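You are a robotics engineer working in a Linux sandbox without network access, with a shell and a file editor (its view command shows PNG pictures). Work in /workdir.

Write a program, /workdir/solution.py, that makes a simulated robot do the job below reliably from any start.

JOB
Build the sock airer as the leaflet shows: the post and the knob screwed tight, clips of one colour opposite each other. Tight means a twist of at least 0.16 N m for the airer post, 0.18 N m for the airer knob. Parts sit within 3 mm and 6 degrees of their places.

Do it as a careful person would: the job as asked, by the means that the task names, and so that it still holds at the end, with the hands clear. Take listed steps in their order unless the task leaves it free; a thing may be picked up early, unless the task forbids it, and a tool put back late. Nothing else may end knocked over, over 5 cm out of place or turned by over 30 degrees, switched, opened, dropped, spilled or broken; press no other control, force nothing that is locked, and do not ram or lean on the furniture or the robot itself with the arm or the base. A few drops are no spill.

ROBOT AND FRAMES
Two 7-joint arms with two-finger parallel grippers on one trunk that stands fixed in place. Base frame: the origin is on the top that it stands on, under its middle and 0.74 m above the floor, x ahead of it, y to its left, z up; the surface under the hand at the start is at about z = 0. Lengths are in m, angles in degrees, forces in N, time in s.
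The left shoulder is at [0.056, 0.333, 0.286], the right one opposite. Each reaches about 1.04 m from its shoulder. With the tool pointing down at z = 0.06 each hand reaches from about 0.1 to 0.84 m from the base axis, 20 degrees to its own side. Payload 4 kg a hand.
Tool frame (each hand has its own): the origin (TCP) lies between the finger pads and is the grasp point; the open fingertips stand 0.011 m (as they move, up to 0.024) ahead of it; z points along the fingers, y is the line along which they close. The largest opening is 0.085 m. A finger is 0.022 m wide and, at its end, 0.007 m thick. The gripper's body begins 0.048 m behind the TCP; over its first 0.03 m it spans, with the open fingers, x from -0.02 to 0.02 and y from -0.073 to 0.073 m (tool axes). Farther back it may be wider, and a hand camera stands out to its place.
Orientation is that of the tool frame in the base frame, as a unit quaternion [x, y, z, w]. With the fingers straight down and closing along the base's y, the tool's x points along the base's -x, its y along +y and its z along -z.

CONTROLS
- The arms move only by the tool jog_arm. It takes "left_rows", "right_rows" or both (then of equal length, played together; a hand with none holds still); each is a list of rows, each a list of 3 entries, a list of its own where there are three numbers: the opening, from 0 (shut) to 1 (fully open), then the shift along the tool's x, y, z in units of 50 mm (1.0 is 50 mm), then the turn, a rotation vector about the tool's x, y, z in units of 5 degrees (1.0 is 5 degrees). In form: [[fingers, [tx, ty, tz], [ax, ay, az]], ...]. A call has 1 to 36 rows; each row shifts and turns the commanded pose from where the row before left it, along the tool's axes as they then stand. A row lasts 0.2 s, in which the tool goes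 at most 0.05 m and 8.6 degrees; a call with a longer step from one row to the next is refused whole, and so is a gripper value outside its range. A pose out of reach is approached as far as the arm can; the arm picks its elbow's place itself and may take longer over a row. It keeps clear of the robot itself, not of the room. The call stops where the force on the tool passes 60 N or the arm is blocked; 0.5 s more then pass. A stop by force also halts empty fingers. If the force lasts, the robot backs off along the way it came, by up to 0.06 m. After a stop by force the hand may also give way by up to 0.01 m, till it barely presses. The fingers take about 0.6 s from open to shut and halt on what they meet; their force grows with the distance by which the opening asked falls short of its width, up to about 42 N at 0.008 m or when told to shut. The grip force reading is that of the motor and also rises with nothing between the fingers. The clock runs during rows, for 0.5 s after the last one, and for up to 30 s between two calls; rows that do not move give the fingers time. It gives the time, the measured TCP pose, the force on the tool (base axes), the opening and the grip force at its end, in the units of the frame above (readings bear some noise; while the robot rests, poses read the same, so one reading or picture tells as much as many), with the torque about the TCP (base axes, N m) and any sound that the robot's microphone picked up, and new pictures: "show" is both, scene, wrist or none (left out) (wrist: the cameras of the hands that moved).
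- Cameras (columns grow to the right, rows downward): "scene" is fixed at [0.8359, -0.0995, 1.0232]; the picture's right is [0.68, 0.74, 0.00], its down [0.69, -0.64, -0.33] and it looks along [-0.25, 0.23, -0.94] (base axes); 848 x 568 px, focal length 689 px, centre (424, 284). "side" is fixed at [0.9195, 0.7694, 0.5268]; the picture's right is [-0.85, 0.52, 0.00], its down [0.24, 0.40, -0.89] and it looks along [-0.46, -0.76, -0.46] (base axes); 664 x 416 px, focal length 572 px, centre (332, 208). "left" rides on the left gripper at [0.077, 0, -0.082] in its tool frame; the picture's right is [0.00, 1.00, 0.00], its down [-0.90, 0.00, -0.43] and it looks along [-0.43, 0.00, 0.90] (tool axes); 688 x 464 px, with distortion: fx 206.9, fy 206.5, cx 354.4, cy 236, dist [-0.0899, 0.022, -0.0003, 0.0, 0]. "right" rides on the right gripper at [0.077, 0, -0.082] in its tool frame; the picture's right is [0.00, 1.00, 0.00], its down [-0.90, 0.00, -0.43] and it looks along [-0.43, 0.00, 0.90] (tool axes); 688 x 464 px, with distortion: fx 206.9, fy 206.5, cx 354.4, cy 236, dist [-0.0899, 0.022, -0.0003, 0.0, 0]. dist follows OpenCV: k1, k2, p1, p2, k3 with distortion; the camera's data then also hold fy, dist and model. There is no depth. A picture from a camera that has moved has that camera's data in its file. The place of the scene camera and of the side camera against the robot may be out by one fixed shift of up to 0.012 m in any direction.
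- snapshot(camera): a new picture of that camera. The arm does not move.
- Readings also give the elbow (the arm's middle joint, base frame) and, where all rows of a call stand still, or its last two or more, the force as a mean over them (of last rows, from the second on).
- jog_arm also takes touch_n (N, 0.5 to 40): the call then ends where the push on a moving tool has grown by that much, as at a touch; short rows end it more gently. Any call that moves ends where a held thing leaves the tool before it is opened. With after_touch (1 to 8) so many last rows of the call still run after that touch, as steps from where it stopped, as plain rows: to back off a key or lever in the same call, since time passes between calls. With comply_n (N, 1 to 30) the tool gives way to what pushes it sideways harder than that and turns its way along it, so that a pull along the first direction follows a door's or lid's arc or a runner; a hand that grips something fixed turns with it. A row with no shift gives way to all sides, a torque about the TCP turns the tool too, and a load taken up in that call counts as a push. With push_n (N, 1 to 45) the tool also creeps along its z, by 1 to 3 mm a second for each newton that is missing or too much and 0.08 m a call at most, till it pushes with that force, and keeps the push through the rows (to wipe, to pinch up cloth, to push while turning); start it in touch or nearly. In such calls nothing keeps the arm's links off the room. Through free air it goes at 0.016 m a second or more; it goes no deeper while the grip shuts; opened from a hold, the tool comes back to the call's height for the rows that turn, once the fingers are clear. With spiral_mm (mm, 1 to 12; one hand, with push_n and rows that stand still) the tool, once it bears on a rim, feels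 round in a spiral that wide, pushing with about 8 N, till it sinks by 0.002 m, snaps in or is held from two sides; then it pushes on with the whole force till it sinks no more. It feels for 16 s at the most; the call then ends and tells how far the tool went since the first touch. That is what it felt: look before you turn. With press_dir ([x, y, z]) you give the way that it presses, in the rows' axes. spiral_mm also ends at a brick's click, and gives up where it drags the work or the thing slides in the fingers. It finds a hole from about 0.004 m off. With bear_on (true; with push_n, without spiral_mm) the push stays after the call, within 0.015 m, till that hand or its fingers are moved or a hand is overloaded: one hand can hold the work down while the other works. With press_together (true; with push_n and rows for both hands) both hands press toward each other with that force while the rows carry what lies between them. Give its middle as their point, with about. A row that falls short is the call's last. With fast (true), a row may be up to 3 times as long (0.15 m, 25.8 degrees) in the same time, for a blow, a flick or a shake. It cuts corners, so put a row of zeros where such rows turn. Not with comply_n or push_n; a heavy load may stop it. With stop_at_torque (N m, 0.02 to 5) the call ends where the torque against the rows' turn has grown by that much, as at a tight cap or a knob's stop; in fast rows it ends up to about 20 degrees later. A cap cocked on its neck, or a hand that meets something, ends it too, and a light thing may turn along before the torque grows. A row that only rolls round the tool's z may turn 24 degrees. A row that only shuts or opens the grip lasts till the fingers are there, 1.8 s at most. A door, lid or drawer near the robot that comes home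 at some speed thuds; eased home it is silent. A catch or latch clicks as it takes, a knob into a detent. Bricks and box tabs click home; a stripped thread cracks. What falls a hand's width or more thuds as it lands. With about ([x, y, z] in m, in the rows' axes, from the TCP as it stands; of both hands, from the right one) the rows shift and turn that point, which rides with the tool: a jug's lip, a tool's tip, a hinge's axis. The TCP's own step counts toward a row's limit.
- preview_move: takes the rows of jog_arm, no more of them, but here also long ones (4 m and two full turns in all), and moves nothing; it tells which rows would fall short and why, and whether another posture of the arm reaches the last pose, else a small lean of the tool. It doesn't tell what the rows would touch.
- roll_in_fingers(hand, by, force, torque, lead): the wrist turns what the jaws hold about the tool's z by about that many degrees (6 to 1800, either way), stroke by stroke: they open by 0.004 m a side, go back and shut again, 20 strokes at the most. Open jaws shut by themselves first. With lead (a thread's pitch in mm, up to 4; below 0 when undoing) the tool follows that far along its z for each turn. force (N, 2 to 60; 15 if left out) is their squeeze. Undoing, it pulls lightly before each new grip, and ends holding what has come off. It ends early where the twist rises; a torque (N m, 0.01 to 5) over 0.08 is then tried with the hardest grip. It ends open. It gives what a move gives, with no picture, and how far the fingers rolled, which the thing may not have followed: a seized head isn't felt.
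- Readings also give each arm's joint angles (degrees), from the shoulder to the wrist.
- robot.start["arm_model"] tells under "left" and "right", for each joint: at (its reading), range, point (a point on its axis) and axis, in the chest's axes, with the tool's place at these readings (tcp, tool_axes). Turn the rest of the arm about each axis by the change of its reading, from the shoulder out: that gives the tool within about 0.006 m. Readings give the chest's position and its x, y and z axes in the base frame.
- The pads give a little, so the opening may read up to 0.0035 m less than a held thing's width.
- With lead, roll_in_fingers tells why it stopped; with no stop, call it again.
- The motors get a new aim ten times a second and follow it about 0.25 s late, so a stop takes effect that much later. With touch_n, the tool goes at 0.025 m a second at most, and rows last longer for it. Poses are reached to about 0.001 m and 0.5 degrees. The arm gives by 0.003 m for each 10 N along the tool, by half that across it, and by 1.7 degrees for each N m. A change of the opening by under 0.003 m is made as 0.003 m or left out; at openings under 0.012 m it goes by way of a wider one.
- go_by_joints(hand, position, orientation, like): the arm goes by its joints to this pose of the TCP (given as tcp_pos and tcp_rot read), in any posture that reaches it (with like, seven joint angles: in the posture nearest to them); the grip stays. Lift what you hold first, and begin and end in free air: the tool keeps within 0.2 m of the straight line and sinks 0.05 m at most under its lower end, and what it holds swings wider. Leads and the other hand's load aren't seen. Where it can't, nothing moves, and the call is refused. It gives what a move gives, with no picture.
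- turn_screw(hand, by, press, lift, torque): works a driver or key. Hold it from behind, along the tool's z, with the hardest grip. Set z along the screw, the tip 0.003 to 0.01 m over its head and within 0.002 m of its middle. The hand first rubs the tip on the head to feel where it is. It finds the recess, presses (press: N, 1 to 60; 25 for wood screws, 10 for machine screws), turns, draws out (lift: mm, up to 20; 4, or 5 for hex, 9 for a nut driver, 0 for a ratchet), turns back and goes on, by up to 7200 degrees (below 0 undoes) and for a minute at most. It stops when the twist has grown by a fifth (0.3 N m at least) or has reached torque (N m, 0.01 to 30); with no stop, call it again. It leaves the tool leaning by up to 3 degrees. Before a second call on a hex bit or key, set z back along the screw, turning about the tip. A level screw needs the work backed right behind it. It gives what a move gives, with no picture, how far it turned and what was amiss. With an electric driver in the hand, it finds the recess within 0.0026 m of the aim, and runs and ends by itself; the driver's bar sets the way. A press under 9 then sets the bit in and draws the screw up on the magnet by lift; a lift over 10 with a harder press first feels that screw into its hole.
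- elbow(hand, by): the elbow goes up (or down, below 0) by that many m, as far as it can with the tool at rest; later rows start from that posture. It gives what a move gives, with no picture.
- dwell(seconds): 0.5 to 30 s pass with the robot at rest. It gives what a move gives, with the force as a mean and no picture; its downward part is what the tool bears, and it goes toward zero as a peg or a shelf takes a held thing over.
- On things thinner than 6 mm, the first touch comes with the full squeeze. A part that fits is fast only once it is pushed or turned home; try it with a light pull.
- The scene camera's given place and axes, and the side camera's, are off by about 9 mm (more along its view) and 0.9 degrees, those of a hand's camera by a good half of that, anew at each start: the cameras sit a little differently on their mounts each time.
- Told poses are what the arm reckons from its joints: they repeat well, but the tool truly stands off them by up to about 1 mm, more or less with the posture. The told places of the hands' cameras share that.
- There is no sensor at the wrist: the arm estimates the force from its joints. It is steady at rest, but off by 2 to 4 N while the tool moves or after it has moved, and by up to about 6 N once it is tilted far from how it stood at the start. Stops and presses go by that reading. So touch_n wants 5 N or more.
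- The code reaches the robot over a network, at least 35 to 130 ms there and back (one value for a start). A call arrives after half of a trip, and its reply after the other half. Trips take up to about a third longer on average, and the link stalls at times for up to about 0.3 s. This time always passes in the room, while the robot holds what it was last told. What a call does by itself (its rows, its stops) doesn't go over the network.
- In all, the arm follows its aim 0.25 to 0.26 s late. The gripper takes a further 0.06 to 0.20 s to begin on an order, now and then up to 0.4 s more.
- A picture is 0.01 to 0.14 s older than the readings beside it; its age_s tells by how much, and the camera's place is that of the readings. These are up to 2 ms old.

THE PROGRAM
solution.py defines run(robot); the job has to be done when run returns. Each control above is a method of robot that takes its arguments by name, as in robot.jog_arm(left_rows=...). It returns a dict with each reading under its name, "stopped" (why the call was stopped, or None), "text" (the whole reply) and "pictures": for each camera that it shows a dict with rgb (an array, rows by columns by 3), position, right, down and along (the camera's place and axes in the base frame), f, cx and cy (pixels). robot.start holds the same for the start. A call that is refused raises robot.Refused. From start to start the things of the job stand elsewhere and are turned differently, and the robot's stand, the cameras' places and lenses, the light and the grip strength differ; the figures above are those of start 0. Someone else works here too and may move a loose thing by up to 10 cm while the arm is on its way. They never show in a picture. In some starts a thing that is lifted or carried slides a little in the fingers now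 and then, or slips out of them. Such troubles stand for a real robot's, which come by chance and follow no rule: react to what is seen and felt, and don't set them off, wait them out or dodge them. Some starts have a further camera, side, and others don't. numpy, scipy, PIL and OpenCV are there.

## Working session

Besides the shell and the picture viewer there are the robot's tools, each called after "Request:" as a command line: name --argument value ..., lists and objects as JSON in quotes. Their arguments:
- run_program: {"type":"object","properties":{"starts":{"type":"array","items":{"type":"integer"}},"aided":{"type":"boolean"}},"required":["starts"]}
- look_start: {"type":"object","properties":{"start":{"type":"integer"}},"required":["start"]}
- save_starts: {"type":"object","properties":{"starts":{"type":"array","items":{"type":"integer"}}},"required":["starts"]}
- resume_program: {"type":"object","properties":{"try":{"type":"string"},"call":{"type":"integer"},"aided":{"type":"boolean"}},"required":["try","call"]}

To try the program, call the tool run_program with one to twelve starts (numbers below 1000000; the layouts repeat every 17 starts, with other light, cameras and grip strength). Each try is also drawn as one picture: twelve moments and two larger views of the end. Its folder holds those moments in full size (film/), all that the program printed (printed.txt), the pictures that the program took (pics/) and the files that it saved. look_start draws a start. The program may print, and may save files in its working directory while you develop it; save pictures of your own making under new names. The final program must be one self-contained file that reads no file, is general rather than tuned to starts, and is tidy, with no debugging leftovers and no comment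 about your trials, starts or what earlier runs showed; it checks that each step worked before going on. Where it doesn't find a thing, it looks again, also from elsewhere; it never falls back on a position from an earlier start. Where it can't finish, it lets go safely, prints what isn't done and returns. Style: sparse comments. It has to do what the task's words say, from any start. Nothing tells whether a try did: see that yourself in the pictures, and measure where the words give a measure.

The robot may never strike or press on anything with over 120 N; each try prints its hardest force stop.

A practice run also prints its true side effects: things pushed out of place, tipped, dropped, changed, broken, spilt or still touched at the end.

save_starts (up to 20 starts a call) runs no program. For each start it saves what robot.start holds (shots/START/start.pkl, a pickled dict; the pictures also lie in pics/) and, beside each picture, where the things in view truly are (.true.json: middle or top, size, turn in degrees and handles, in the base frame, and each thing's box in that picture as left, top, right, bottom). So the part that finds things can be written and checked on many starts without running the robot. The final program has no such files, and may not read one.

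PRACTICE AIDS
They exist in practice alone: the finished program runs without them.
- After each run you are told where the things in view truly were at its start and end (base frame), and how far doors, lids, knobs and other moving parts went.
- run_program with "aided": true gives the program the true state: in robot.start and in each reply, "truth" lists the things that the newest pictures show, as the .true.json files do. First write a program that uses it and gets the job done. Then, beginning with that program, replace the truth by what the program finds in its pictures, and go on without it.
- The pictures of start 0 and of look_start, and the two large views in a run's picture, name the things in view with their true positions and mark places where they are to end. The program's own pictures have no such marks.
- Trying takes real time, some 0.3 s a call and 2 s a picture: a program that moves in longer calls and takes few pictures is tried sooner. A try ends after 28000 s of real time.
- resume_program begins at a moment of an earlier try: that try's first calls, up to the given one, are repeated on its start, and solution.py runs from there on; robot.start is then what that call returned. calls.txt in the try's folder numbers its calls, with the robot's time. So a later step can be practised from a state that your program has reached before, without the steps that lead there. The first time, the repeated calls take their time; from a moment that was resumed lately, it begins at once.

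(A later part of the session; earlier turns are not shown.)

Request:
run_program --starts '[300,301,302,303,304,305,306,307,308,309,310,311]'

```text
start 300: the program ran to its end; ended at 1130 s after 589 calls; force stops 0; side effects: none; picture: runs/047_start300/film.png
truly, at the start (base frame, m): airer foot middle [0.507, -0.031, 0.021], turned -9.0 degrees; airer hub middle [0.493, -0.303, 0.014], turned -3.0 degrees; airer arm middle [0.608, 0.184, 0.07], turned 90.0 degrees; orange sock clip middle [0.608, 0.285, 0.047], turned 90.0 degrees; airer arm middle [0.552, 0.184, 0.07], turned 90.0 degrees; blue sock clip middle [0.496, 0.285, 0.047], turned 90.0 degrees; airer arm middle [0.496, 0.184, 0.07], turned 90.0 degrees; orange sock clip middle [0.552, 0.285, 0.047], turned 90.0 degrees; airer arm middle [0.44, 0.184, 0.07], turned 90.0 degrees; blue sock clip middle [0.44, 0.285, 0.047], turned 90.0 degrees; lock disc middle [0.592, -0.281, 0.009], turned 93.0 degrees; airer post middle [0.447, -0.367, 0.019], turned 64.0 degrees; airer knob middle [0.598, -0.38, 0.023], turned 93.0 degrees; airer arm tray middle [0.524, 0.225, 0.037], turned 90.0 degrees; sock airer leaflet middle [0.217, -0.048, 0.133], turned 86.0 degrees; airer post tray middle [0.535, -0.334, 0.009], turned 93.0 degrees
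truly, at the end (base frame, m): airer foot middle [0.507, -0.03, 0.021], turned -9.0 degrees; airer hub middle [0.507, -0.031, 0.128], turned 2.0 degrees; airer arm middle [0.505, 0.034, 0.134], turned 92.0 degrees; orange sock clip middle [0.503, 0.073, 0.121], turned 93.0 degrees; airer arm middle [0.443, -0.033, 0.134], turned -178.0 degrees; blue sock clip middle [0.61, -0.027, 0.121], turned -178.0 degrees; airer arm middle [0.51, -0.095, 0.134], turned -88.0 degrees; orange sock clip middle [0.511, -0.134, 0.121], turned 93.0 degrees; airer arm middle [0.572, -0.028, 0.134], turned 2.0 degrees; blue sock clip middle [0.403, -0.035, 0.121], turned 2.0 degrees; lock disc middle [0.507, -0.031, 0.153], turned 125.0 degrees; airer post middle [0.507, -0.03, 0.1], turned -59.0 degrees; airer knob middle [0.507, -0.03, 0.177], turned 99.0 degrees; airer post tray middle [0.535, -0.334, 0.009], turned 93.0 degrees; blue pyjama top middle [0.496, 0.729, 0.035], its own corners (two of the hem, then the upper outer ends) [[0.472, 0.789, 0.001], [0.519, 0.738, 0.001], [0.485, 0.623, 0.001], [0.457, 0.704, 0.001]], the middle of its top edge [0.474, 0.713, 0.077], 17% lying open; airer arm tray middle [0.524, 0.225, 0.037], turned 90.0 degrees
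The airer is built.

start 301: the program ran to its end; ended at 1109 s after 602 calls; force stops 0; side effects: none; picture: runs/047_start301/film.png
truly, at the start (base frame, m): airer foot middle [0.482, 0.066, 0.021], turned -65.0 degrees; airer hub middle [0.481, -0.137, 0.014], turned 91.0 degrees; airer arm middle [0.606, 0.31, 0.07], turned 90.0 degrees; orange sock clip middle [0.606, 0.411, 0.047], turned 90.0 degrees; airer arm middle [0.55, 0.31, 0.07], turned 90.0 degrees; blue sock clip middle [0.494, 0.411, 0.047], turned 90.0 degrees; airer arm middle [0.494, 0.31, 0.07], turned 90.0 degrees; orange sock clip middle [0.55, 0.411, 0.047], turned 90.0 degrees; airer arm middle [0.438, 0.31, 0.07], turned 90.0 degrees; blue sock clip middle [0.438, 0.411, 0.047], turned 90.0 degrees; lock disc middle [0.575, -0.134, 0.009], turned 56.0 degrees; airer post middle [0.512, -0.243, 0.019], turned 11.0 degrees; airer knob middle [0.6, -0.211, 0.019], turned 34.0 degrees; sock airer leaflet middle [0.222, -0.007, 0.133], turned 73.0 degrees; airer arm tray middle [0.522, 0.351, 0.037], turned 90.0 degrees; airer post tray middle [0.542, -0.186, 0.009], turned 91.0 degrees
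truly, at the end (base frame, m): airer foot middle [0.482, 0.066, 0.021], turned -65.0 degrees; airer hub middle [0.482, 0.066, 0.128], turned 100.0 degrees; airer arm middle [0.472, 0.13, 0.134], turned 98.0 degrees; orange sock clip middle [0.497, -0.036, 0.121], turned 99.0 degrees; airer arm middle [0.418, 0.055, 0.134], turned -170.0 degrees; blue sock clip middle [0.584, 0.082, 0.121], turned 8.0 degrees; airer arm middle [0.491, 0.002, 0.134], turned -82.0 degrees; orange sock clip middle [0.467, 0.169, 0.121], turned 99.0 degrees; airer arm middle [0.545, 0.076, 0.134], turned 8.0 degrees; blue sock clip middle [0.379, 0.048, 0.121], turned 11.0 degrees; lock disc middle [0.481, 0.066, 0.153], turned 75.0 degrees; airer post middle [0.482, 0.066, 0.1], turned -70.0 degrees; airer knob middle [0.482, 0.066, 0.177], turned -91.0 degrees; airer arm tray middle [0.522, 0.351, 0.037], turned 90.0 degrees; thread tape reel middle [0.138, -0.457, 0.023], turned 90.0 degrees; thread tape reel middle [0.14, -0.46, 0.008], turned 90.0 degrees
The airer is built.

start 302: the program ran to its end; ended at 1148 s after 639 calls; force stops 0; side effects: none; picture: runs/047_start302/film.png
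truly, at the start (base frame, m): airer foot middle [0.528, -0.095, 0.021], turned 163.0 degrees; airer hub middle [0.499, -0.369, 0.014], turned -84.0 degrees; airer arm middle [0.621, 0.138, 0.07], turned 99.0 degrees; orange sock clip middle [0.606, 0.238, 0.047], turned 99.0 degrees; airer arm middle [0.566, 0.13, 0.07], turned 99.0 degrees; blue sock clip middle [0.495, 0.222, 0.047], turned 99.0 degrees; airer arm middle [0.511, 0.121, 0.07], turned 99.0 degrees; orange sock clip middle [0.551, 0.23, 0.047], turned 99.0 degrees; airer arm middle [0.455, 0.113, 0.07], turned 99.0 degrees; blue sock clip middle [0.44, 0.213, 0.047], turned 99.0 degrees; lock disc middle [0.586, -0.329, 0.009], turned 98.0 degrees; airer post middle [0.554, -0.462, 0.019], turned 3.0 degrees; airer knob middle [0.6, -0.428, 0.023], turned 98.0 degrees; airer arm tray middle [0.532, 0.166, 0.037], turned 99.0 degrees; sock airer leaflet middle [0.223, 0.0, 0.133], turned 93.0 degrees; airer post tray middle [0.534, -0.388, 0.009], turned 98.0 degrees
truly, at the end (base frame, m): airer foot middle [0.528, -0.095, 0.021], turned 162.0 degrees; airer hub middle [0.528, -0.095, 0.128], turned -97.0 degrees; airer arm middle [0.536, -0.031, 0.134], turned 83.0 degrees; orange sock clip middle [0.54, 0.007, 0.121], turned 83.0 degrees; airer arm middle [0.464, -0.087, 0.134], turned 172.0 degrees; blue sock clip middle [0.631, -0.11, 0.121], turned 174.0 degrees; airer arm middle [0.516, -0.158, 0.134], turned -103.0 degrees; orange sock clip middle [0.507, -0.195, 0.121], turned 77.0 degrees; airer arm middle [0.592, -0.104, 0.134], turned -8.0 degrees; blue sock clip middle [0.426, -0.081, 0.121], turned 172.0 degrees; lock disc middle [0.527, -0.095, 0.153], turned 134.0 degrees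; airer post middle [0.528, -0.095, 0.1], turned -71.0 degrees; airer knob middle [0.528, -0.095, 0.177], turned 109.0 degrees; airer post tray middle [0.534, -0.388, 0.009], turned 98.0 degrees; blue pyjama top middle [0.496, 0.679, 0.035], its own corners (two of the hem, then the upper outer ends) [[0.472, 0.739, 0.001], [0.519, 0.688, 0.001], [0.485, 0.573, 0.001], [0.457, 0.654, 0.001]], the middle of its top edge [0.474, 0.663, 0.077], 17% lying open; tap grease tub middle [0.12, 0.46, 0.02], turned 70.0 degrees
Stopped, as an arm has turned in its socket. Not done: the last check

start 303: the program ran to its end; ended at 1229 s after 674 calls; force stops 0; side effects: none; picture: runs/047_start303/film.png
truly, at the start (base frame, m): airer foot middle [0.474, -0.12, 0.021], turned 176.0 degrees; airer hub middle [0.464, -0.325, 0.014], turned 90.0 degrees; airer arm middle [0.62, 0.141, 0.07], turned 96.0 degrees; orange sock clip middle [0.609, 0.242, 0.047], turned 96.0 degrees; airer arm middle [0.565, 0.135, 0.07], turned 96.0 degrees; blue sock clip middle [0.498, 0.229, 0.047], turned 96.0 degrees; airer arm middle [0.509, 0.129, 0.07], turned 96.0 degrees; orange sock clip middle [0.553, 0.236, 0.047], turned 96.0 degrees; airer arm middle [0.453, 0.123, 0.07], turned 96.0 degrees; blue sock clip middle [0.442, 0.223, 0.047], turned 96.0 degrees; lock disc middle [0.559, -0.325, 0.009], turned -30.0 degrees; airer post middle [0.481, -0.43, 0.019], turned 11.0 degrees; airer knob middle [0.583, -0.439, 0.019], turned 82.0 degrees; airer post tray middle [0.524, -0.375, 0.009], turned 90.0 degrees; airer arm tray middle [0.532, 0.173, 0.037], turned 96.0 degrees; sock airer leaflet middle [0.232, -0.061, 0.133], turned 100.0 degrees
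truly, at the end (base frame, m): airer foot middle [0.474, -0.12, 0.021], turned 176.0 degrees; airer hub middle [0.474, -0.12, 0.128], turned 87.0 degrees; airer arm middle [0.478, -0.056, 0.134], turned 86.0 degrees; orange sock clip middle [0.481, -0.018, 0.121], turned 85.0 degrees; airer arm middle [0.41, -0.116, 0.134], turned 177.0 degrees; blue sock clip middle [0.576, -0.125, 0.121], turned 177.0 degrees; airer arm middle [0.47, -0.185, 0.134], turned -93.0 degrees; orange sock clip middle [0.468, -0.224, 0.121], turned 87.0 degrees; airer arm middle [0.538, -0.123, 0.134], turned -2.0 degrees; blue sock clip middle [0.371, -0.114, 0.121], turned -3.0 degrees; lock disc middle [0.474, -0.12, 0.153], turned 0.0 degrees; airer post middle [0.474, -0.12, 0.1], turned -70.0 degrees; airer knob middle [0.474, -0.12, 0.177], turned -85.0 degrees; airer post tray middle [0.524, -0.374, 0.009], turned 90.0 degrees; blue pyjama top middle [0.496, 0.679, 0.035], its own corners (two of the hem, then the upper outer ends) [[0.472, 0.739, 0.001], [0.519, 0.688, 0.001], [0.485, 0.573, 0.001], [0.457, 0.654, 0.001]], the middle of its top edge [0.474, 0.663, 0.077], 17% lying open; airer arm tray middle [0.533, 0.173, 0.037], turned 96.0 degrees
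The airer is built.

start 304: the program ran to its end; ended at 1118 s after 611 calls; force stops 0; side effects: none; picture: runs/047_start304/film.png
truly, at the start (base frame, m): airer foot middle [0.441, 0.117, 0.021], turned 54.0 degrees; airer hub middle [0.401, -0.16, 0.014], turned -11.0 degrees; airer arm middle [0.566, 0.33, 0.07], turned 84.0 degrees; orange sock clip middle [0.577, 0.431, 0.047], turned 84.0 degrees; airer arm middle [0.51, 0.336, 0.07], turned 84.0 degrees; blue sock clip middle [0.465, 0.443, 0.047], turned 84.0 degrees; airer arm middle [0.455, 0.342, 0.07], turned 84.0 degrees; orange sock clip middle [0.521, 0.437, 0.047], turned 84.0 degrees; airer arm middle [0.399, 0.348, 0.07], turned 84.0 degrees; blue sock clip middle [0.41, 0.448, 0.047], turned 84.0 degrees; lock disc middle [0.504, -0.135, 0.009], turned -107.0 degrees; airer post middle [0.475, -0.2, 0.019], turned -136.0 degrees; airer knob middle [0.534, -0.225, 0.023], turned 90.0 degrees; airer arm tray middle [0.487, 0.38, 0.037], turned 84.0 degrees; sock airer leaflet middle [0.175, 0.02, 0.133], turned 95.0 degrees; airer post tray middle [0.474, -0.175, 0.009], turned 90.0 degrees
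truly, at the end (base frame, m): airer foot middle [0.442, 0.117, 0.021], turned 53.0 degrees; airer hub middle [0.442, 0.117, 0.128], turned 17.0 degrees; airer arm middle [0.423, 0.179, 0.134], turned 107.0 degrees; orange sock clip middle [0.471, 0.018, 0.121], turned -72.0 degrees; airer arm middle [0.38, 0.098, 0.134], turned -163.0 degrees; blue sock clip middle [0.539, 0.147, 0.121], turned 17.0 degrees; airer arm middle [0.46, 0.055, 0.134], turned -73.0 degrees; orange sock clip middle [0.411, 0.217, 0.121], turned 107.0 degrees; airer arm middle [0.503, 0.136, 0.134], turned 17.0 degrees; blue sock clip middle [0.343, 0.086, 0.121], turned 16.0 degrees; lock disc middle [0.441, 0.117, 0.153], turned -79.0 degrees; airer post middle [0.442, 0.117, 0.1], turned -70.0 degrees; airer knob middle [0.442, 0.117, 0.177], turned 87.0 degrees; airer arm tray middle [0.487, 0.38, 0.037], turned 84.0 degrees; airer post tray middle [0.474, -0.174, 0.009], turned 90.0 degrees; thread tape reel middle [0.088, -0.457, 0.023], turned 90.0 degrees
The airer is built.

start 305: the program ran to its end; ended at 1164 s after 624 calls; force stops 0; side effects: none; picture: runs/047_start305/film.png
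truly, at the start (base frame, m): airer foot middle [0.49, 0.07, 0.021], turned -45.0 degrees; airer hub middle [0.445, -0.15, 0.014], turned 41.0 degrees; airer arm middle [0.603, 0.318, 0.07], turned 87.0 degrees; orange sock clip middle [0.608, 0.419, 0.047], turned 87.0 degrees; airer arm middle [0.547, 0.321, 0.07], turned 87.0 degrees; blue sock clip middle [0.496, 0.425, 0.047], turned 87.0 degrees; airer arm middle [0.491, 0.324, 0.07], turned 87.0 degrees; orange sock clip middle [0.552, 0.422, 0.047], turned 87.0 degrees; airer arm middle [0.435, 0.327, 0.07], turned 87.0 degrees; blue sock clip middle [0.44, 0.428, 0.047], turned 87.0 degrees; lock disc middle [0.584, -0.125, 0.009], turned 90.0 degrees; airer post middle [0.472, -0.244, 0.019], turned 4.0 degrees; airer knob middle [0.579, -0.212, 0.019], turned -101.0 degrees; airer post tray middle [0.524, -0.175, 0.009], turned 90.0 degrees; airer arm tray middle [0.521, 0.364, 0.037], turned 87.0 degrees; thread tape reel middle [0.138, -0.457, 0.023], turned 90.0 degrees
truly, at the end (base frame, m): airer foot middle [0.49, 0.07, 0.021], turned -47.0 degrees; airer hub middle [0.49, 0.07, 0.128], turned 104.0 degrees; airer arm middle [0.475, 0.133, 0.134], turned 103.0 degrees; orange sock clip middle [0.512, -0.032, 0.121], turned -77.0 degrees; airer arm middle [0.427, 0.054, 0.134], turned -167.0 degrees; blue sock clip middle [0.389, 0.046, 0.121], turned 14.0 degrees; airer arm middle [0.504, 0.006, 0.134], turned -77.0 degrees; orange sock clip middle [0.466, 0.17, 0.121], turned 103.0 degrees; airer arm middle [0.553, 0.083, 0.134], turned 12.0 degrees; blue sock clip middle [0.591, 0.092, 0.121], turned 10.0 degrees; lock disc middle [0.49, 0.07, 0.153], turned 135.0 degrees; airer post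 middle [0.49, 0.07, 0.1], turned -72.0 degrees; airer knob middle [0.49, 0.07, 0.177], turned -102.0 degrees; airer arm tray middle [0.52, 0.364, 0.037], turned 87.0 degrees; thread tape reel middle [0.138, -0.457, 0.023], turned 90.0 degrees; thread tape reel middle [0.14, -0.46, 0.008], turned 90.0 degrees
The airer is built.

start 306: the program ran to its end; ended at 1147 s after 616 calls; force stops 0; side effects: none; picture: runs/047_start306/film.png
truly, at the start (base frame, m): airer foot middle [0.487, 0.071, 0.021], turned 154.0 degrees; airer hub middle [0.474, -0.193, 0.014], turned -112.0 degrees; airer arm middle [0.599, 0.263, 0.07], turned 86.0 degrees; orange sock clip middle [0.607, 0.364, 0.047], turned 86.0 degrees; airer arm middle [0.543, 0.267, 0.07], turned 86.0 degrees; blue sock clip middle [0.495, 0.372, 0.047], turned 86.0 degrees; airer arm middle [0.487, 0.271, 0.07], turned 86.0 degrees; orange sock clip middle [0.551, 0.368, 0.047], turned 86.0 degrees; airer arm middle [0.432, 0.275, 0.07], turned 86.0 degrees; blue sock clip middle [0.439, 0.376, 0.047], turned 86.0 degrees; lock disc middle [0.584, -0.175, 0.009], turned 90.0 degrees; airer post middle [0.521, -0.313, 0.019], turned 11.0 degrees; airer knob middle [0.584, -0.275, 0.023], turned 90.0 degrees; sock airer leaflet middle [0.223, -0.042, 0.133], turned 94.0 degrees; airer post tray middle [0.524, -0.225, 0.009], turned 90.0 degrees; airer arm tray middle [0.518, 0.31, 0.037], turned 86.0 degrees
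truly, at the end (base frame, m): airer foot middle [0.487, 0.071, 0.021], turned 154.0 degrees; airer hub middle [0.487, 0.071, 0.128], turned -81.0 degrees; airer arm middle [0.478, 0.135, 0.134], turned 99.0 degrees; orange sock clip middle [0.472, 0.174, 0.121], turned 99.0 degrees; airer arm middle [0.423, 0.061, 0.134], turned -172.0 degrees; blue sock clip middle [0.384, 0.056, 0.121], turned 10.0 degrees; airer arm middle [0.497, 0.007, 0.134], turned -81.0 degrees; orange sock clip middle [0.503, -0.03, 0.121], turned 99.0 degrees; airer arm middle [0.551, 0.081, 0.134], turned 9.0 degrees; blue sock clip middle [0.589, 0.087, 0.121], turned 10.0 degrees; lock disc middle [0.486, 0.071, 0.153], turned 122.0 degrees; airer post middle [0.487, 0.071, 0.1], turned -69.0 degrees; airer knob middle [0.487, 0.071, 0.177], turned 92.0 degrees; airer arm tray middle [0.518, 0.31, 0.037], turned 86.0 degrees; airer post tray middle [0.525, -0.226, 0.009], turned 90.0 degrees; thread tape reel middle [0.138, -0.507, 0.023], turned 90.0 degrees
The airer is built.

start 307: the program ran to its end; ended at 1160 s after 612 calls; force stops 0; side effects: none; picture: runs/047_start307/film.png
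truly, at the start (base frame, m): airer foot middle [0.462, -0.037, 0.021], turned -161.0 degrees; airer hub middle [0.466, -0.299, 0.014], turned 88.0 degrees; airer arm middle [0.606, 0.176, 0.07], turned 89.0 degrees; orange sock clip middle [0.607, 0.278, 0.047], turned 89.0 degrees; airer arm middle [0.55, 0.177, 0.07], turned 89.0 degrees; blue sock clip middle [0.495, 0.28, 0.047], turned 89.0 degrees; airer arm middle [0.494, 0.178, 0.07], turned 89.0 degrees; orange sock clip middle [0.551, 0.279, 0.047], turned 89.0 degrees; airer arm middle [0.438, 0.179, 0.07], turned 89.0 degrees; blue sock clip middle [0.439, 0.281, 0.047], turned 89.0 degrees; lock disc middle [0.555, -0.305, 0.009], turned 65.0 degrees; airer post middle [0.476, -0.433, 0.019], turned -20.0 degrees; airer knob middle [0.593, -0.373, 0.019], turned -122.0 degrees; airer arm tray middle [0.522, 0.219, 0.037], turned 89.0 degrees; sock airer leaflet middle [0.214, 0.023, 0.133], turned 95.0 degrees; airer post tray middle [0.524, -0.351, 0.009], turned 88.0 degrees
truly, at the end (base frame, m): airer foot middle [0.462, -0.037, 0.021], turned -161.0 degrees; airer hub middle [0.462, -0.038, 0.128], turned 81.0 degrees; airer arm middle [0.473, 0.026, 0.134], turned 81.0 degrees; orange sock clip middle [0.479, 0.065, 0.121], turned 81.0 degrees; airer arm middle [0.399, -0.025, 0.134], turned 168.0 degrees; blue sock clip middle [0.565, -0.055, 0.121], turned 170.0 degrees; airer arm middle [0.45, -0.101, 0.134], turned -101.0 degrees; orange sock clip middle [0.443, -0.139, 0.121], turned 78.0 degrees; airer arm middle [0.526, -0.049, 0.134], turned -10.0 degrees; blue sock clip middle [0.36, -0.017, 0.121], turned -12.0 degrees; lock disc middle [0.461, -0.038, 0.153], turned 85.0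 degrees; airer post middle [0.462, -0.037, 0.1], turned -82.0 degrees; airer knob middle [0.462, -0.037, 0.177], turned -115.0 degrees; airer post tray middle [0.524, -0.351, 0.009], turned 88.0 degrees; blue pyjama top middle [0.496, 0.729, 0.035], its own corners (two of the hem, then the upper outer ends) [[0.472, 0.789, 0.001], [0.519, 0.738, 0.001], [0.485, 0.623, 0.001], [0.457, 0.704, 0.001]], the middle of its top edge [0.475, 0.713, 0.077], 17% lying open; airer arm tray middle [0.522, 0.219, 0.037], turned 89.0 degrees
The airer is built.

start 308: the program ran to its end; ended at 1178 s after 652 calls; force stops 0; side effects: none; picture: runs/047_start308/film.png
truly, at the start (base frame, m): airer foot middle [0.461, -0.013, 0.021], turned -174.0 degrees; airer hub middle [0.414, -0.225, 0.014], turned 90.0 degrees; airer arm middle [0.562, 0.24, 0.07], turned 91.0 degrees; orange sock clip middle [0.561, 0.341, 0.047], turned 91.0 degrees; airer arm middle [0.506, 0.239, 0.07], turned 91.0 degrees; blue sock clip middle [0.449, 0.34, 0.047], turned 91.0 degrees; airer arm middle [0.45, 0.239, 0.07], turned 91.0 degrees; orange sock clip middle [0.505, 0.341, 0.047], turned 91.0 degrees; airer arm middle [0.394, 0.238, 0.07], turned 91.0 degrees; blue sock clip middle [0.393, 0.34, 0.047], turned 91.0 degrees; lock disc middle [0.534, -0.225, 0.009], turned 90.0 degrees; airer post middle [0.485, -0.285, 0.019], turned 109.0 degrees; airer knob middle [0.534, -0.325, 0.023], turned 90.0 degrees; airer arm tray middle [0.477, 0.28, 0.037], turned 91.0 degrees; sock airer leaflet middle [0.2, 0.005, 0.133], turned 82.0 degrees; airer post tray middle [0.474, -0.275, 0.009], turned 90.0 degrees
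truly, at the end (base frame, m): airer foot middle [0.46, -0.013, 0.021], turned -176.0 degrees; airer hub middle [0.461, -0.014, 0.128], turned 88.0 degrees; airer arm middle [0.465, 0.051, 0.134], turned 86.0 degrees; orange sock clip middle [0.467, 0.089, 0.121], turned 85.0 degrees; airer arm middle [0.396, -0.011, 0.134], turned 177.0 degrees; blue sock clip middle [0.563, -0.018, 0.121], turned -2.0 degrees; airer arm middle [0.458, -0.078, 0.134], turned -93.0 degrees; orange sock clip middle [0.456, -0.117, 0.121], turned 96.0 degrees; airer arm middle [0.525, -0.016, 0.134], turned -2.0 degrees; blue sock clip middle [0.357, -0.009, 0.121], turned -3.0 degrees; lock disc middle [0.46, -0.014, 0.153], turned 101.0 degrees; airer post middle [0.46, -0.013, 0.1], turned -72.0 degrees; airer knob middle [0.46, -0.013, 0.177], turned 99.0 degrees; airer arm tray middle [0.477, 0.28, 0.037], turned 90.0 degrees; airer post tray middle [0.474, -0.275, 0.009], turned 90.0 degrees; blue pyjama top middle [0.446, 0.779, 0.035], its own corners (two of the hem, then the upper outer ends) [[0.422, 0.839, 0.001], [0.469, 0.788, 0.001], [0.435, 0.673, 0.001], [0.407, 0.754, 0.001]], the middle of its top edge [0.425, 0.763, 0.077], 17% lying open
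The airer is built.

start 309: the program ran to its end; ended at 1123 s after 622 calls; force stops 0; side effects: none; picture: runs/047_start309/film.png
truly, at the start (base frame, m): airer foot middle [0.469, -0.014, 0.021], turned -152.0 degrees; airer hub middle [0.467, -0.287, 0.014], turned 117.0 degrees; airer arm middle [0.608, 0.184, 0.07], turned 90.0 degrees; orange sock clip middle [0.608, 0.285, 0.047], turned 90.0 degrees; airer arm middle [0.552, 0.184, 0.07], turned 90.0 degrees; blue sock clip middle [0.496, 0.285, 0.047], turned 90.0 degrees; airer arm middle [0.496, 0.184, 0.07], turned 90.0 degrees; orange sock clip middle [0.552, 0.285, 0.047], turned 90.0 degrees; airer arm middle [0.44, 0.184, 0.07], turned 90.0 degrees; blue sock clip middle [0.44, 0.285, 0.047], turned 90.0 degrees; lock disc middle [0.597, -0.267, 0.009], turned 175.0 degrees; airer post middle [0.481, -0.403, 0.019], turned 156.0 degrees; airer knob middle [0.595, -0.35, 0.019], turned -124.0 degrees; airer arm tray middle [0.524, 0.225, 0.037], turned 90.0 degrees; sock airer leaflet middle [0.216, 0.008, 0.133], turned 83.0 degrees; airer post tray middle [0.526, -0.326, 0.009], turned 83.0 degrees
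truly, at the end (base frame, m): airer foot middle [0.467, -0.015, 0.021], turned -160.0 degrees; airer hub middle [0.467, -0.015, 0.128], turned -176.0 degrees; airer arm middle [0.462, 0.05, 0.134], turned 94.0 degrees; orange sock clip middle [0.458, 0.088, 0.121], turned 94.0 degrees; airer arm middle [0.402, -0.019, 0.134], turned -176.0 degrees; blue sock clip middle [0.57, -0.007, 0.121], turned 3.0 degrees; airer arm middle [0.472, -0.079, 0.134], turned -85.0 degrees; orange sock clip middle [0.475, -0.117, 0.121], turned 95.0 degrees; airer arm middle [0.531, -0.01, 0.134], turned 4.0 degrees; blue sock clip middle [0.363, -0.022, 0.121], turned 4.0 degrees; lock disc middle [0.467, -0.015, 0.153], turned -154.0 degrees; airer post middle [0.467, -0.015, 0.1], turned -81.0 degrees; airer knob middle [0.467, -0.015, 0.177], turned -88.0 degrees; airer post tray middle [0.528, -0.329, 0.009], turned 82.0 degrees; blue pyjama top middle [0.496, 0.729, 0.035], its own corners (two of the hem, then the upper outer ends) [[0.472, 0.789, 0.001], [0.519, 0.738, 0.001], [0.485, 0.623, 0.001], [0.457, 0.704, 0.001]], the middle of its top edge [0.474, 0.713, 0.077], 17% lying open; airer arm tray middle [0.524, 0.225, 0.037], turned 90.0 degrees
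The airer is built.

start 310: the program ran to its end; ended at 1125 s after 605 calls; force stops 0; side effects: none; picture: runs/047_start310/film.png
truly, at the start (base frame, m): airer foot middle [0.528, 0.013, 0.021], turned 95.0 degrees; airer hub middle [0.489, -0.175, 0.014], turned -7.0 degrees; airer arm middle [0.613, 0.271, 0.07], turned 92.0 degrees; orange sock clip middle [0.609, 0.373, 0.047], turned 92.0 degrees; airer arm middle [0.557, 0.269, 0.07], turned 92.0 degrees; blue sock clip middle [0.498, 0.369, 0.047], turned 92.0 degrees; airer arm middle [0.501, 0.267, 0.07], turned 92.0 degrees; orange sock clip middle [0.554, 0.371, 0.047], turned 92.0 degrees; airer arm middle [0.445, 0.265, 0.07], turned 92.0 degrees; blue sock clip middle [0.442, 0.367, 0.047], turned 92.0 degrees; lock disc middle [0.596, -0.185, 0.009], turned 94.0 degrees; airer post middle [0.541, -0.32, 0.019], turned 7.0 degrees; airer knob middle [0.602, -0.285, 0.023], turned 94.0 degrees; airer arm tray middle [0.528, 0.31, 0.037], turned 92.0 degrees; sock airer leaflet middle [0.219, -0.047, 0.133], turned 99.0 degrees; airer post tray middle [0.539, -0.238, 0.009], turned 94.0 degrees
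truly, at the end (base frame, m): airer foot middle [0.528, 0.013, 0.021], turned 95.0 degrees; airer hub middle [0.528, 0.012, 0.128], turned 9.0 degrees; airer arm middle [0.518, 0.076, 0.134], turned 99.0 degrees; orange sock clip middle [0.545, -0.089, 0.121], turned 100.0 degrees; airer arm middle [0.464, 0.002, 0.134], turned -171.0 degrees; blue sock clip middle [0.426, -0.005, 0.121], turned 10.0 degrees; airer arm middle [0.539, -0.051, 0.134], turned -81.0 degrees; orange sock clip middle [0.512, 0.115, 0.121], turned 100.0 degrees; airer arm middle [0.592, 0.023, 0.134], turned 10.0 degrees; blue sock clip middle [0.631, 0.03, 0.121], turned 8.0 degrees; lock disc middle [0.528, 0.012, 0.153], turned 123.0 degrees; airer post middle [0.528, 0.013, 0.1], turned -59.0 degrees; airer knob middle [0.528, 0.013, 0.177], turned 84.0 degrees; airer arm tray middle [0.528, 0.31, 0.037], turned 92.0 degrees; airer post tray middle [0.539, -0.238, 0.009], turned 94.0 degrees; thread tape reel middle [0.138, -0.507, 0.023], turned 90.0 degrees
The airer is built.

start 311: the program ran to its end; ended at 1115 s after 599 calls; force stops 0; side effects: none; picture: runs/047_start311/film.png
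truly, at the start (base frame, m): airer foot middle [0.516, 0.008, 0.021], turned 156.0 degrees; airer hub middle [0.478, -0.19, 0.014], turned -162.0 degrees; airer arm middle [0.608, 0.284, 0.07], turned 90.0 degrees; orange sock clip middle [0.608, 0.385, 0.047], turned 90.0 degrees; airer arm middle [0.552, 0.284, 0.07], turned 90.0 degrees; blue sock clip middle [0.496, 0.385, 0.047], turned 90.0 degrees; airer arm middle [0.496, 0.284, 0.07], turned 90.0 degrees; orange sock clip middle [0.552, 0.385, 0.047], turned 90.0 degrees; airer arm middle [0.44, 0.284, 0.07], turned 90.0 degrees; blue sock clip middle [0.44, 0.385, 0.047], turned 90.0 degrees; lock disc middle [0.601, -0.202, 0.009], turned 103.0 degrees; airer post middle [0.491, -0.322, 0.019], turned 18.0 degrees; airer knob middle [0.602, -0.272, 0.023], turned 94.0 degrees; sock airer leaflet middle [0.201, 0.05, 0.133], turned 92.0 degrees; airer arm tray middle [0.524, 0.325, 0.037], turned 90.0 degrees; airer post tray middle [0.538, -0.227, 0.009], turned 94.0 degrees
truly, at the end (base frame, m): airer foot middle [0.514, 0.004, 0.021], turned 152.0 degrees; airer hub middle [0.514, 0.005, 0.128], turned -172.0 degrees; airer arm middle [0.506, 0.069, 0.134], turned 97.0 degrees; orange sock clip middle [0.527, -0.097, 0.121], turned 97.0 degrees; airer arm middle [0.45, -0.002, 0.134], turned -174.0 degrees; blue sock clip middle [0.617, 0.017, 0.121], turned 6.0 degrees; airer arm middle [0.522, -0.06, 0.134], turned -83.0 degrees; orange sock clip middle [0.501, 0.108, 0.121], turned 97.0 degrees; airer arm middle [0.578, 0.012, 0.134], turned 7.0 degrees; blue sock clip middle [0.411, -0.006, 0.121], turned 6.0 degrees; lock disc middle [0.515, 0.004, 0.153], turned 130.0 degrees; airer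 post middle [0.514, 0.004, 0.1], turned -74.0 degrees; airer knob middle [0.515, 0.004, 0.177], turned 110.0 degrees; airer arm tray middle [0.524, 0.325, 0.037], turned 90.0 degrees; airer post tray middle [0.538, -0.227, 0.009], turned 94.0 degrees; thread tape reel middle [0.138, -0.507, 0.023], turned 90.0 degrees
The airer is built.
```

```bash
cd /workdir && ls && wc -l src/*.py solution.py && cmp solution.py solution_047.py && ls runs/047_start302 runs/047_start302/film | head -40 && cat runs/047_start302/printed.txt
```

```text
__pycache__
build.py
cal0.py
cal1.py
cols.pkl
dev.py
devlib.py
drop.sh
dv.py
ed.py
fix0_left.npy
fix0_right.npy
frozen
index.pkl
kin.py
lay.py
lg.sh
m0_right.npy
mont.py
pics
runs
shots
sim1.py
solution.py
solution_038.py
solution_047.py
src
src_v1
src_v2
src_v3
src_v4
src_v5
src_v6
src_v7
src_v8
src_v9
start0
stat1.py
stub.sh
sv.py
t_22.py
t_askew.py
t_askew2.py
t_bal.py
t_c3.py
t_cal.py
t_cal2.py
t_cal3.py
t_cal4.py
t_cal5.py
t_cal6.py
t_cap.py
t_clip.py
t_clip2.py
t_cols.py
t_cols2.py
t_crowd.py
t_depth.py
t_foot.py
t_index.py
t_knob.py
t_knob2.py
t_knob3.py
t_knob4.py
t_lay.py
t_load.py
t_load2.py
t_mount.py
t_mount2.py
t_posterr.py
t_press.py
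t_rail.py
t_share.py
t_sits.py
t_sits2.py
t_skew.py
t_spot.py
t_thread.py
t_tint.py
tru.py
verdict.py
view
vis0.py
yaws.py
   392 src/a_core.py
    39 src/b_parts.py
   221 src/c_hand.py
   160 src/d_find.py
   575 src/e_job.py
  1380 solution.py
  2767 total
runs/047_start302:
calls.txt
film
film.png
pics
printed.txt
solution.py

runs/047_start302/film:
00_0s.png
01_40s.png
02_63s.png
03_103s.png
04_136s.png
05_282s.png
06_356s.png
07_493s.png
08_610s.png
09_883s.png
10_1033s.png
11_1148s.png
Stopped, as an arm has turned in its socket. Not done: the last check
```

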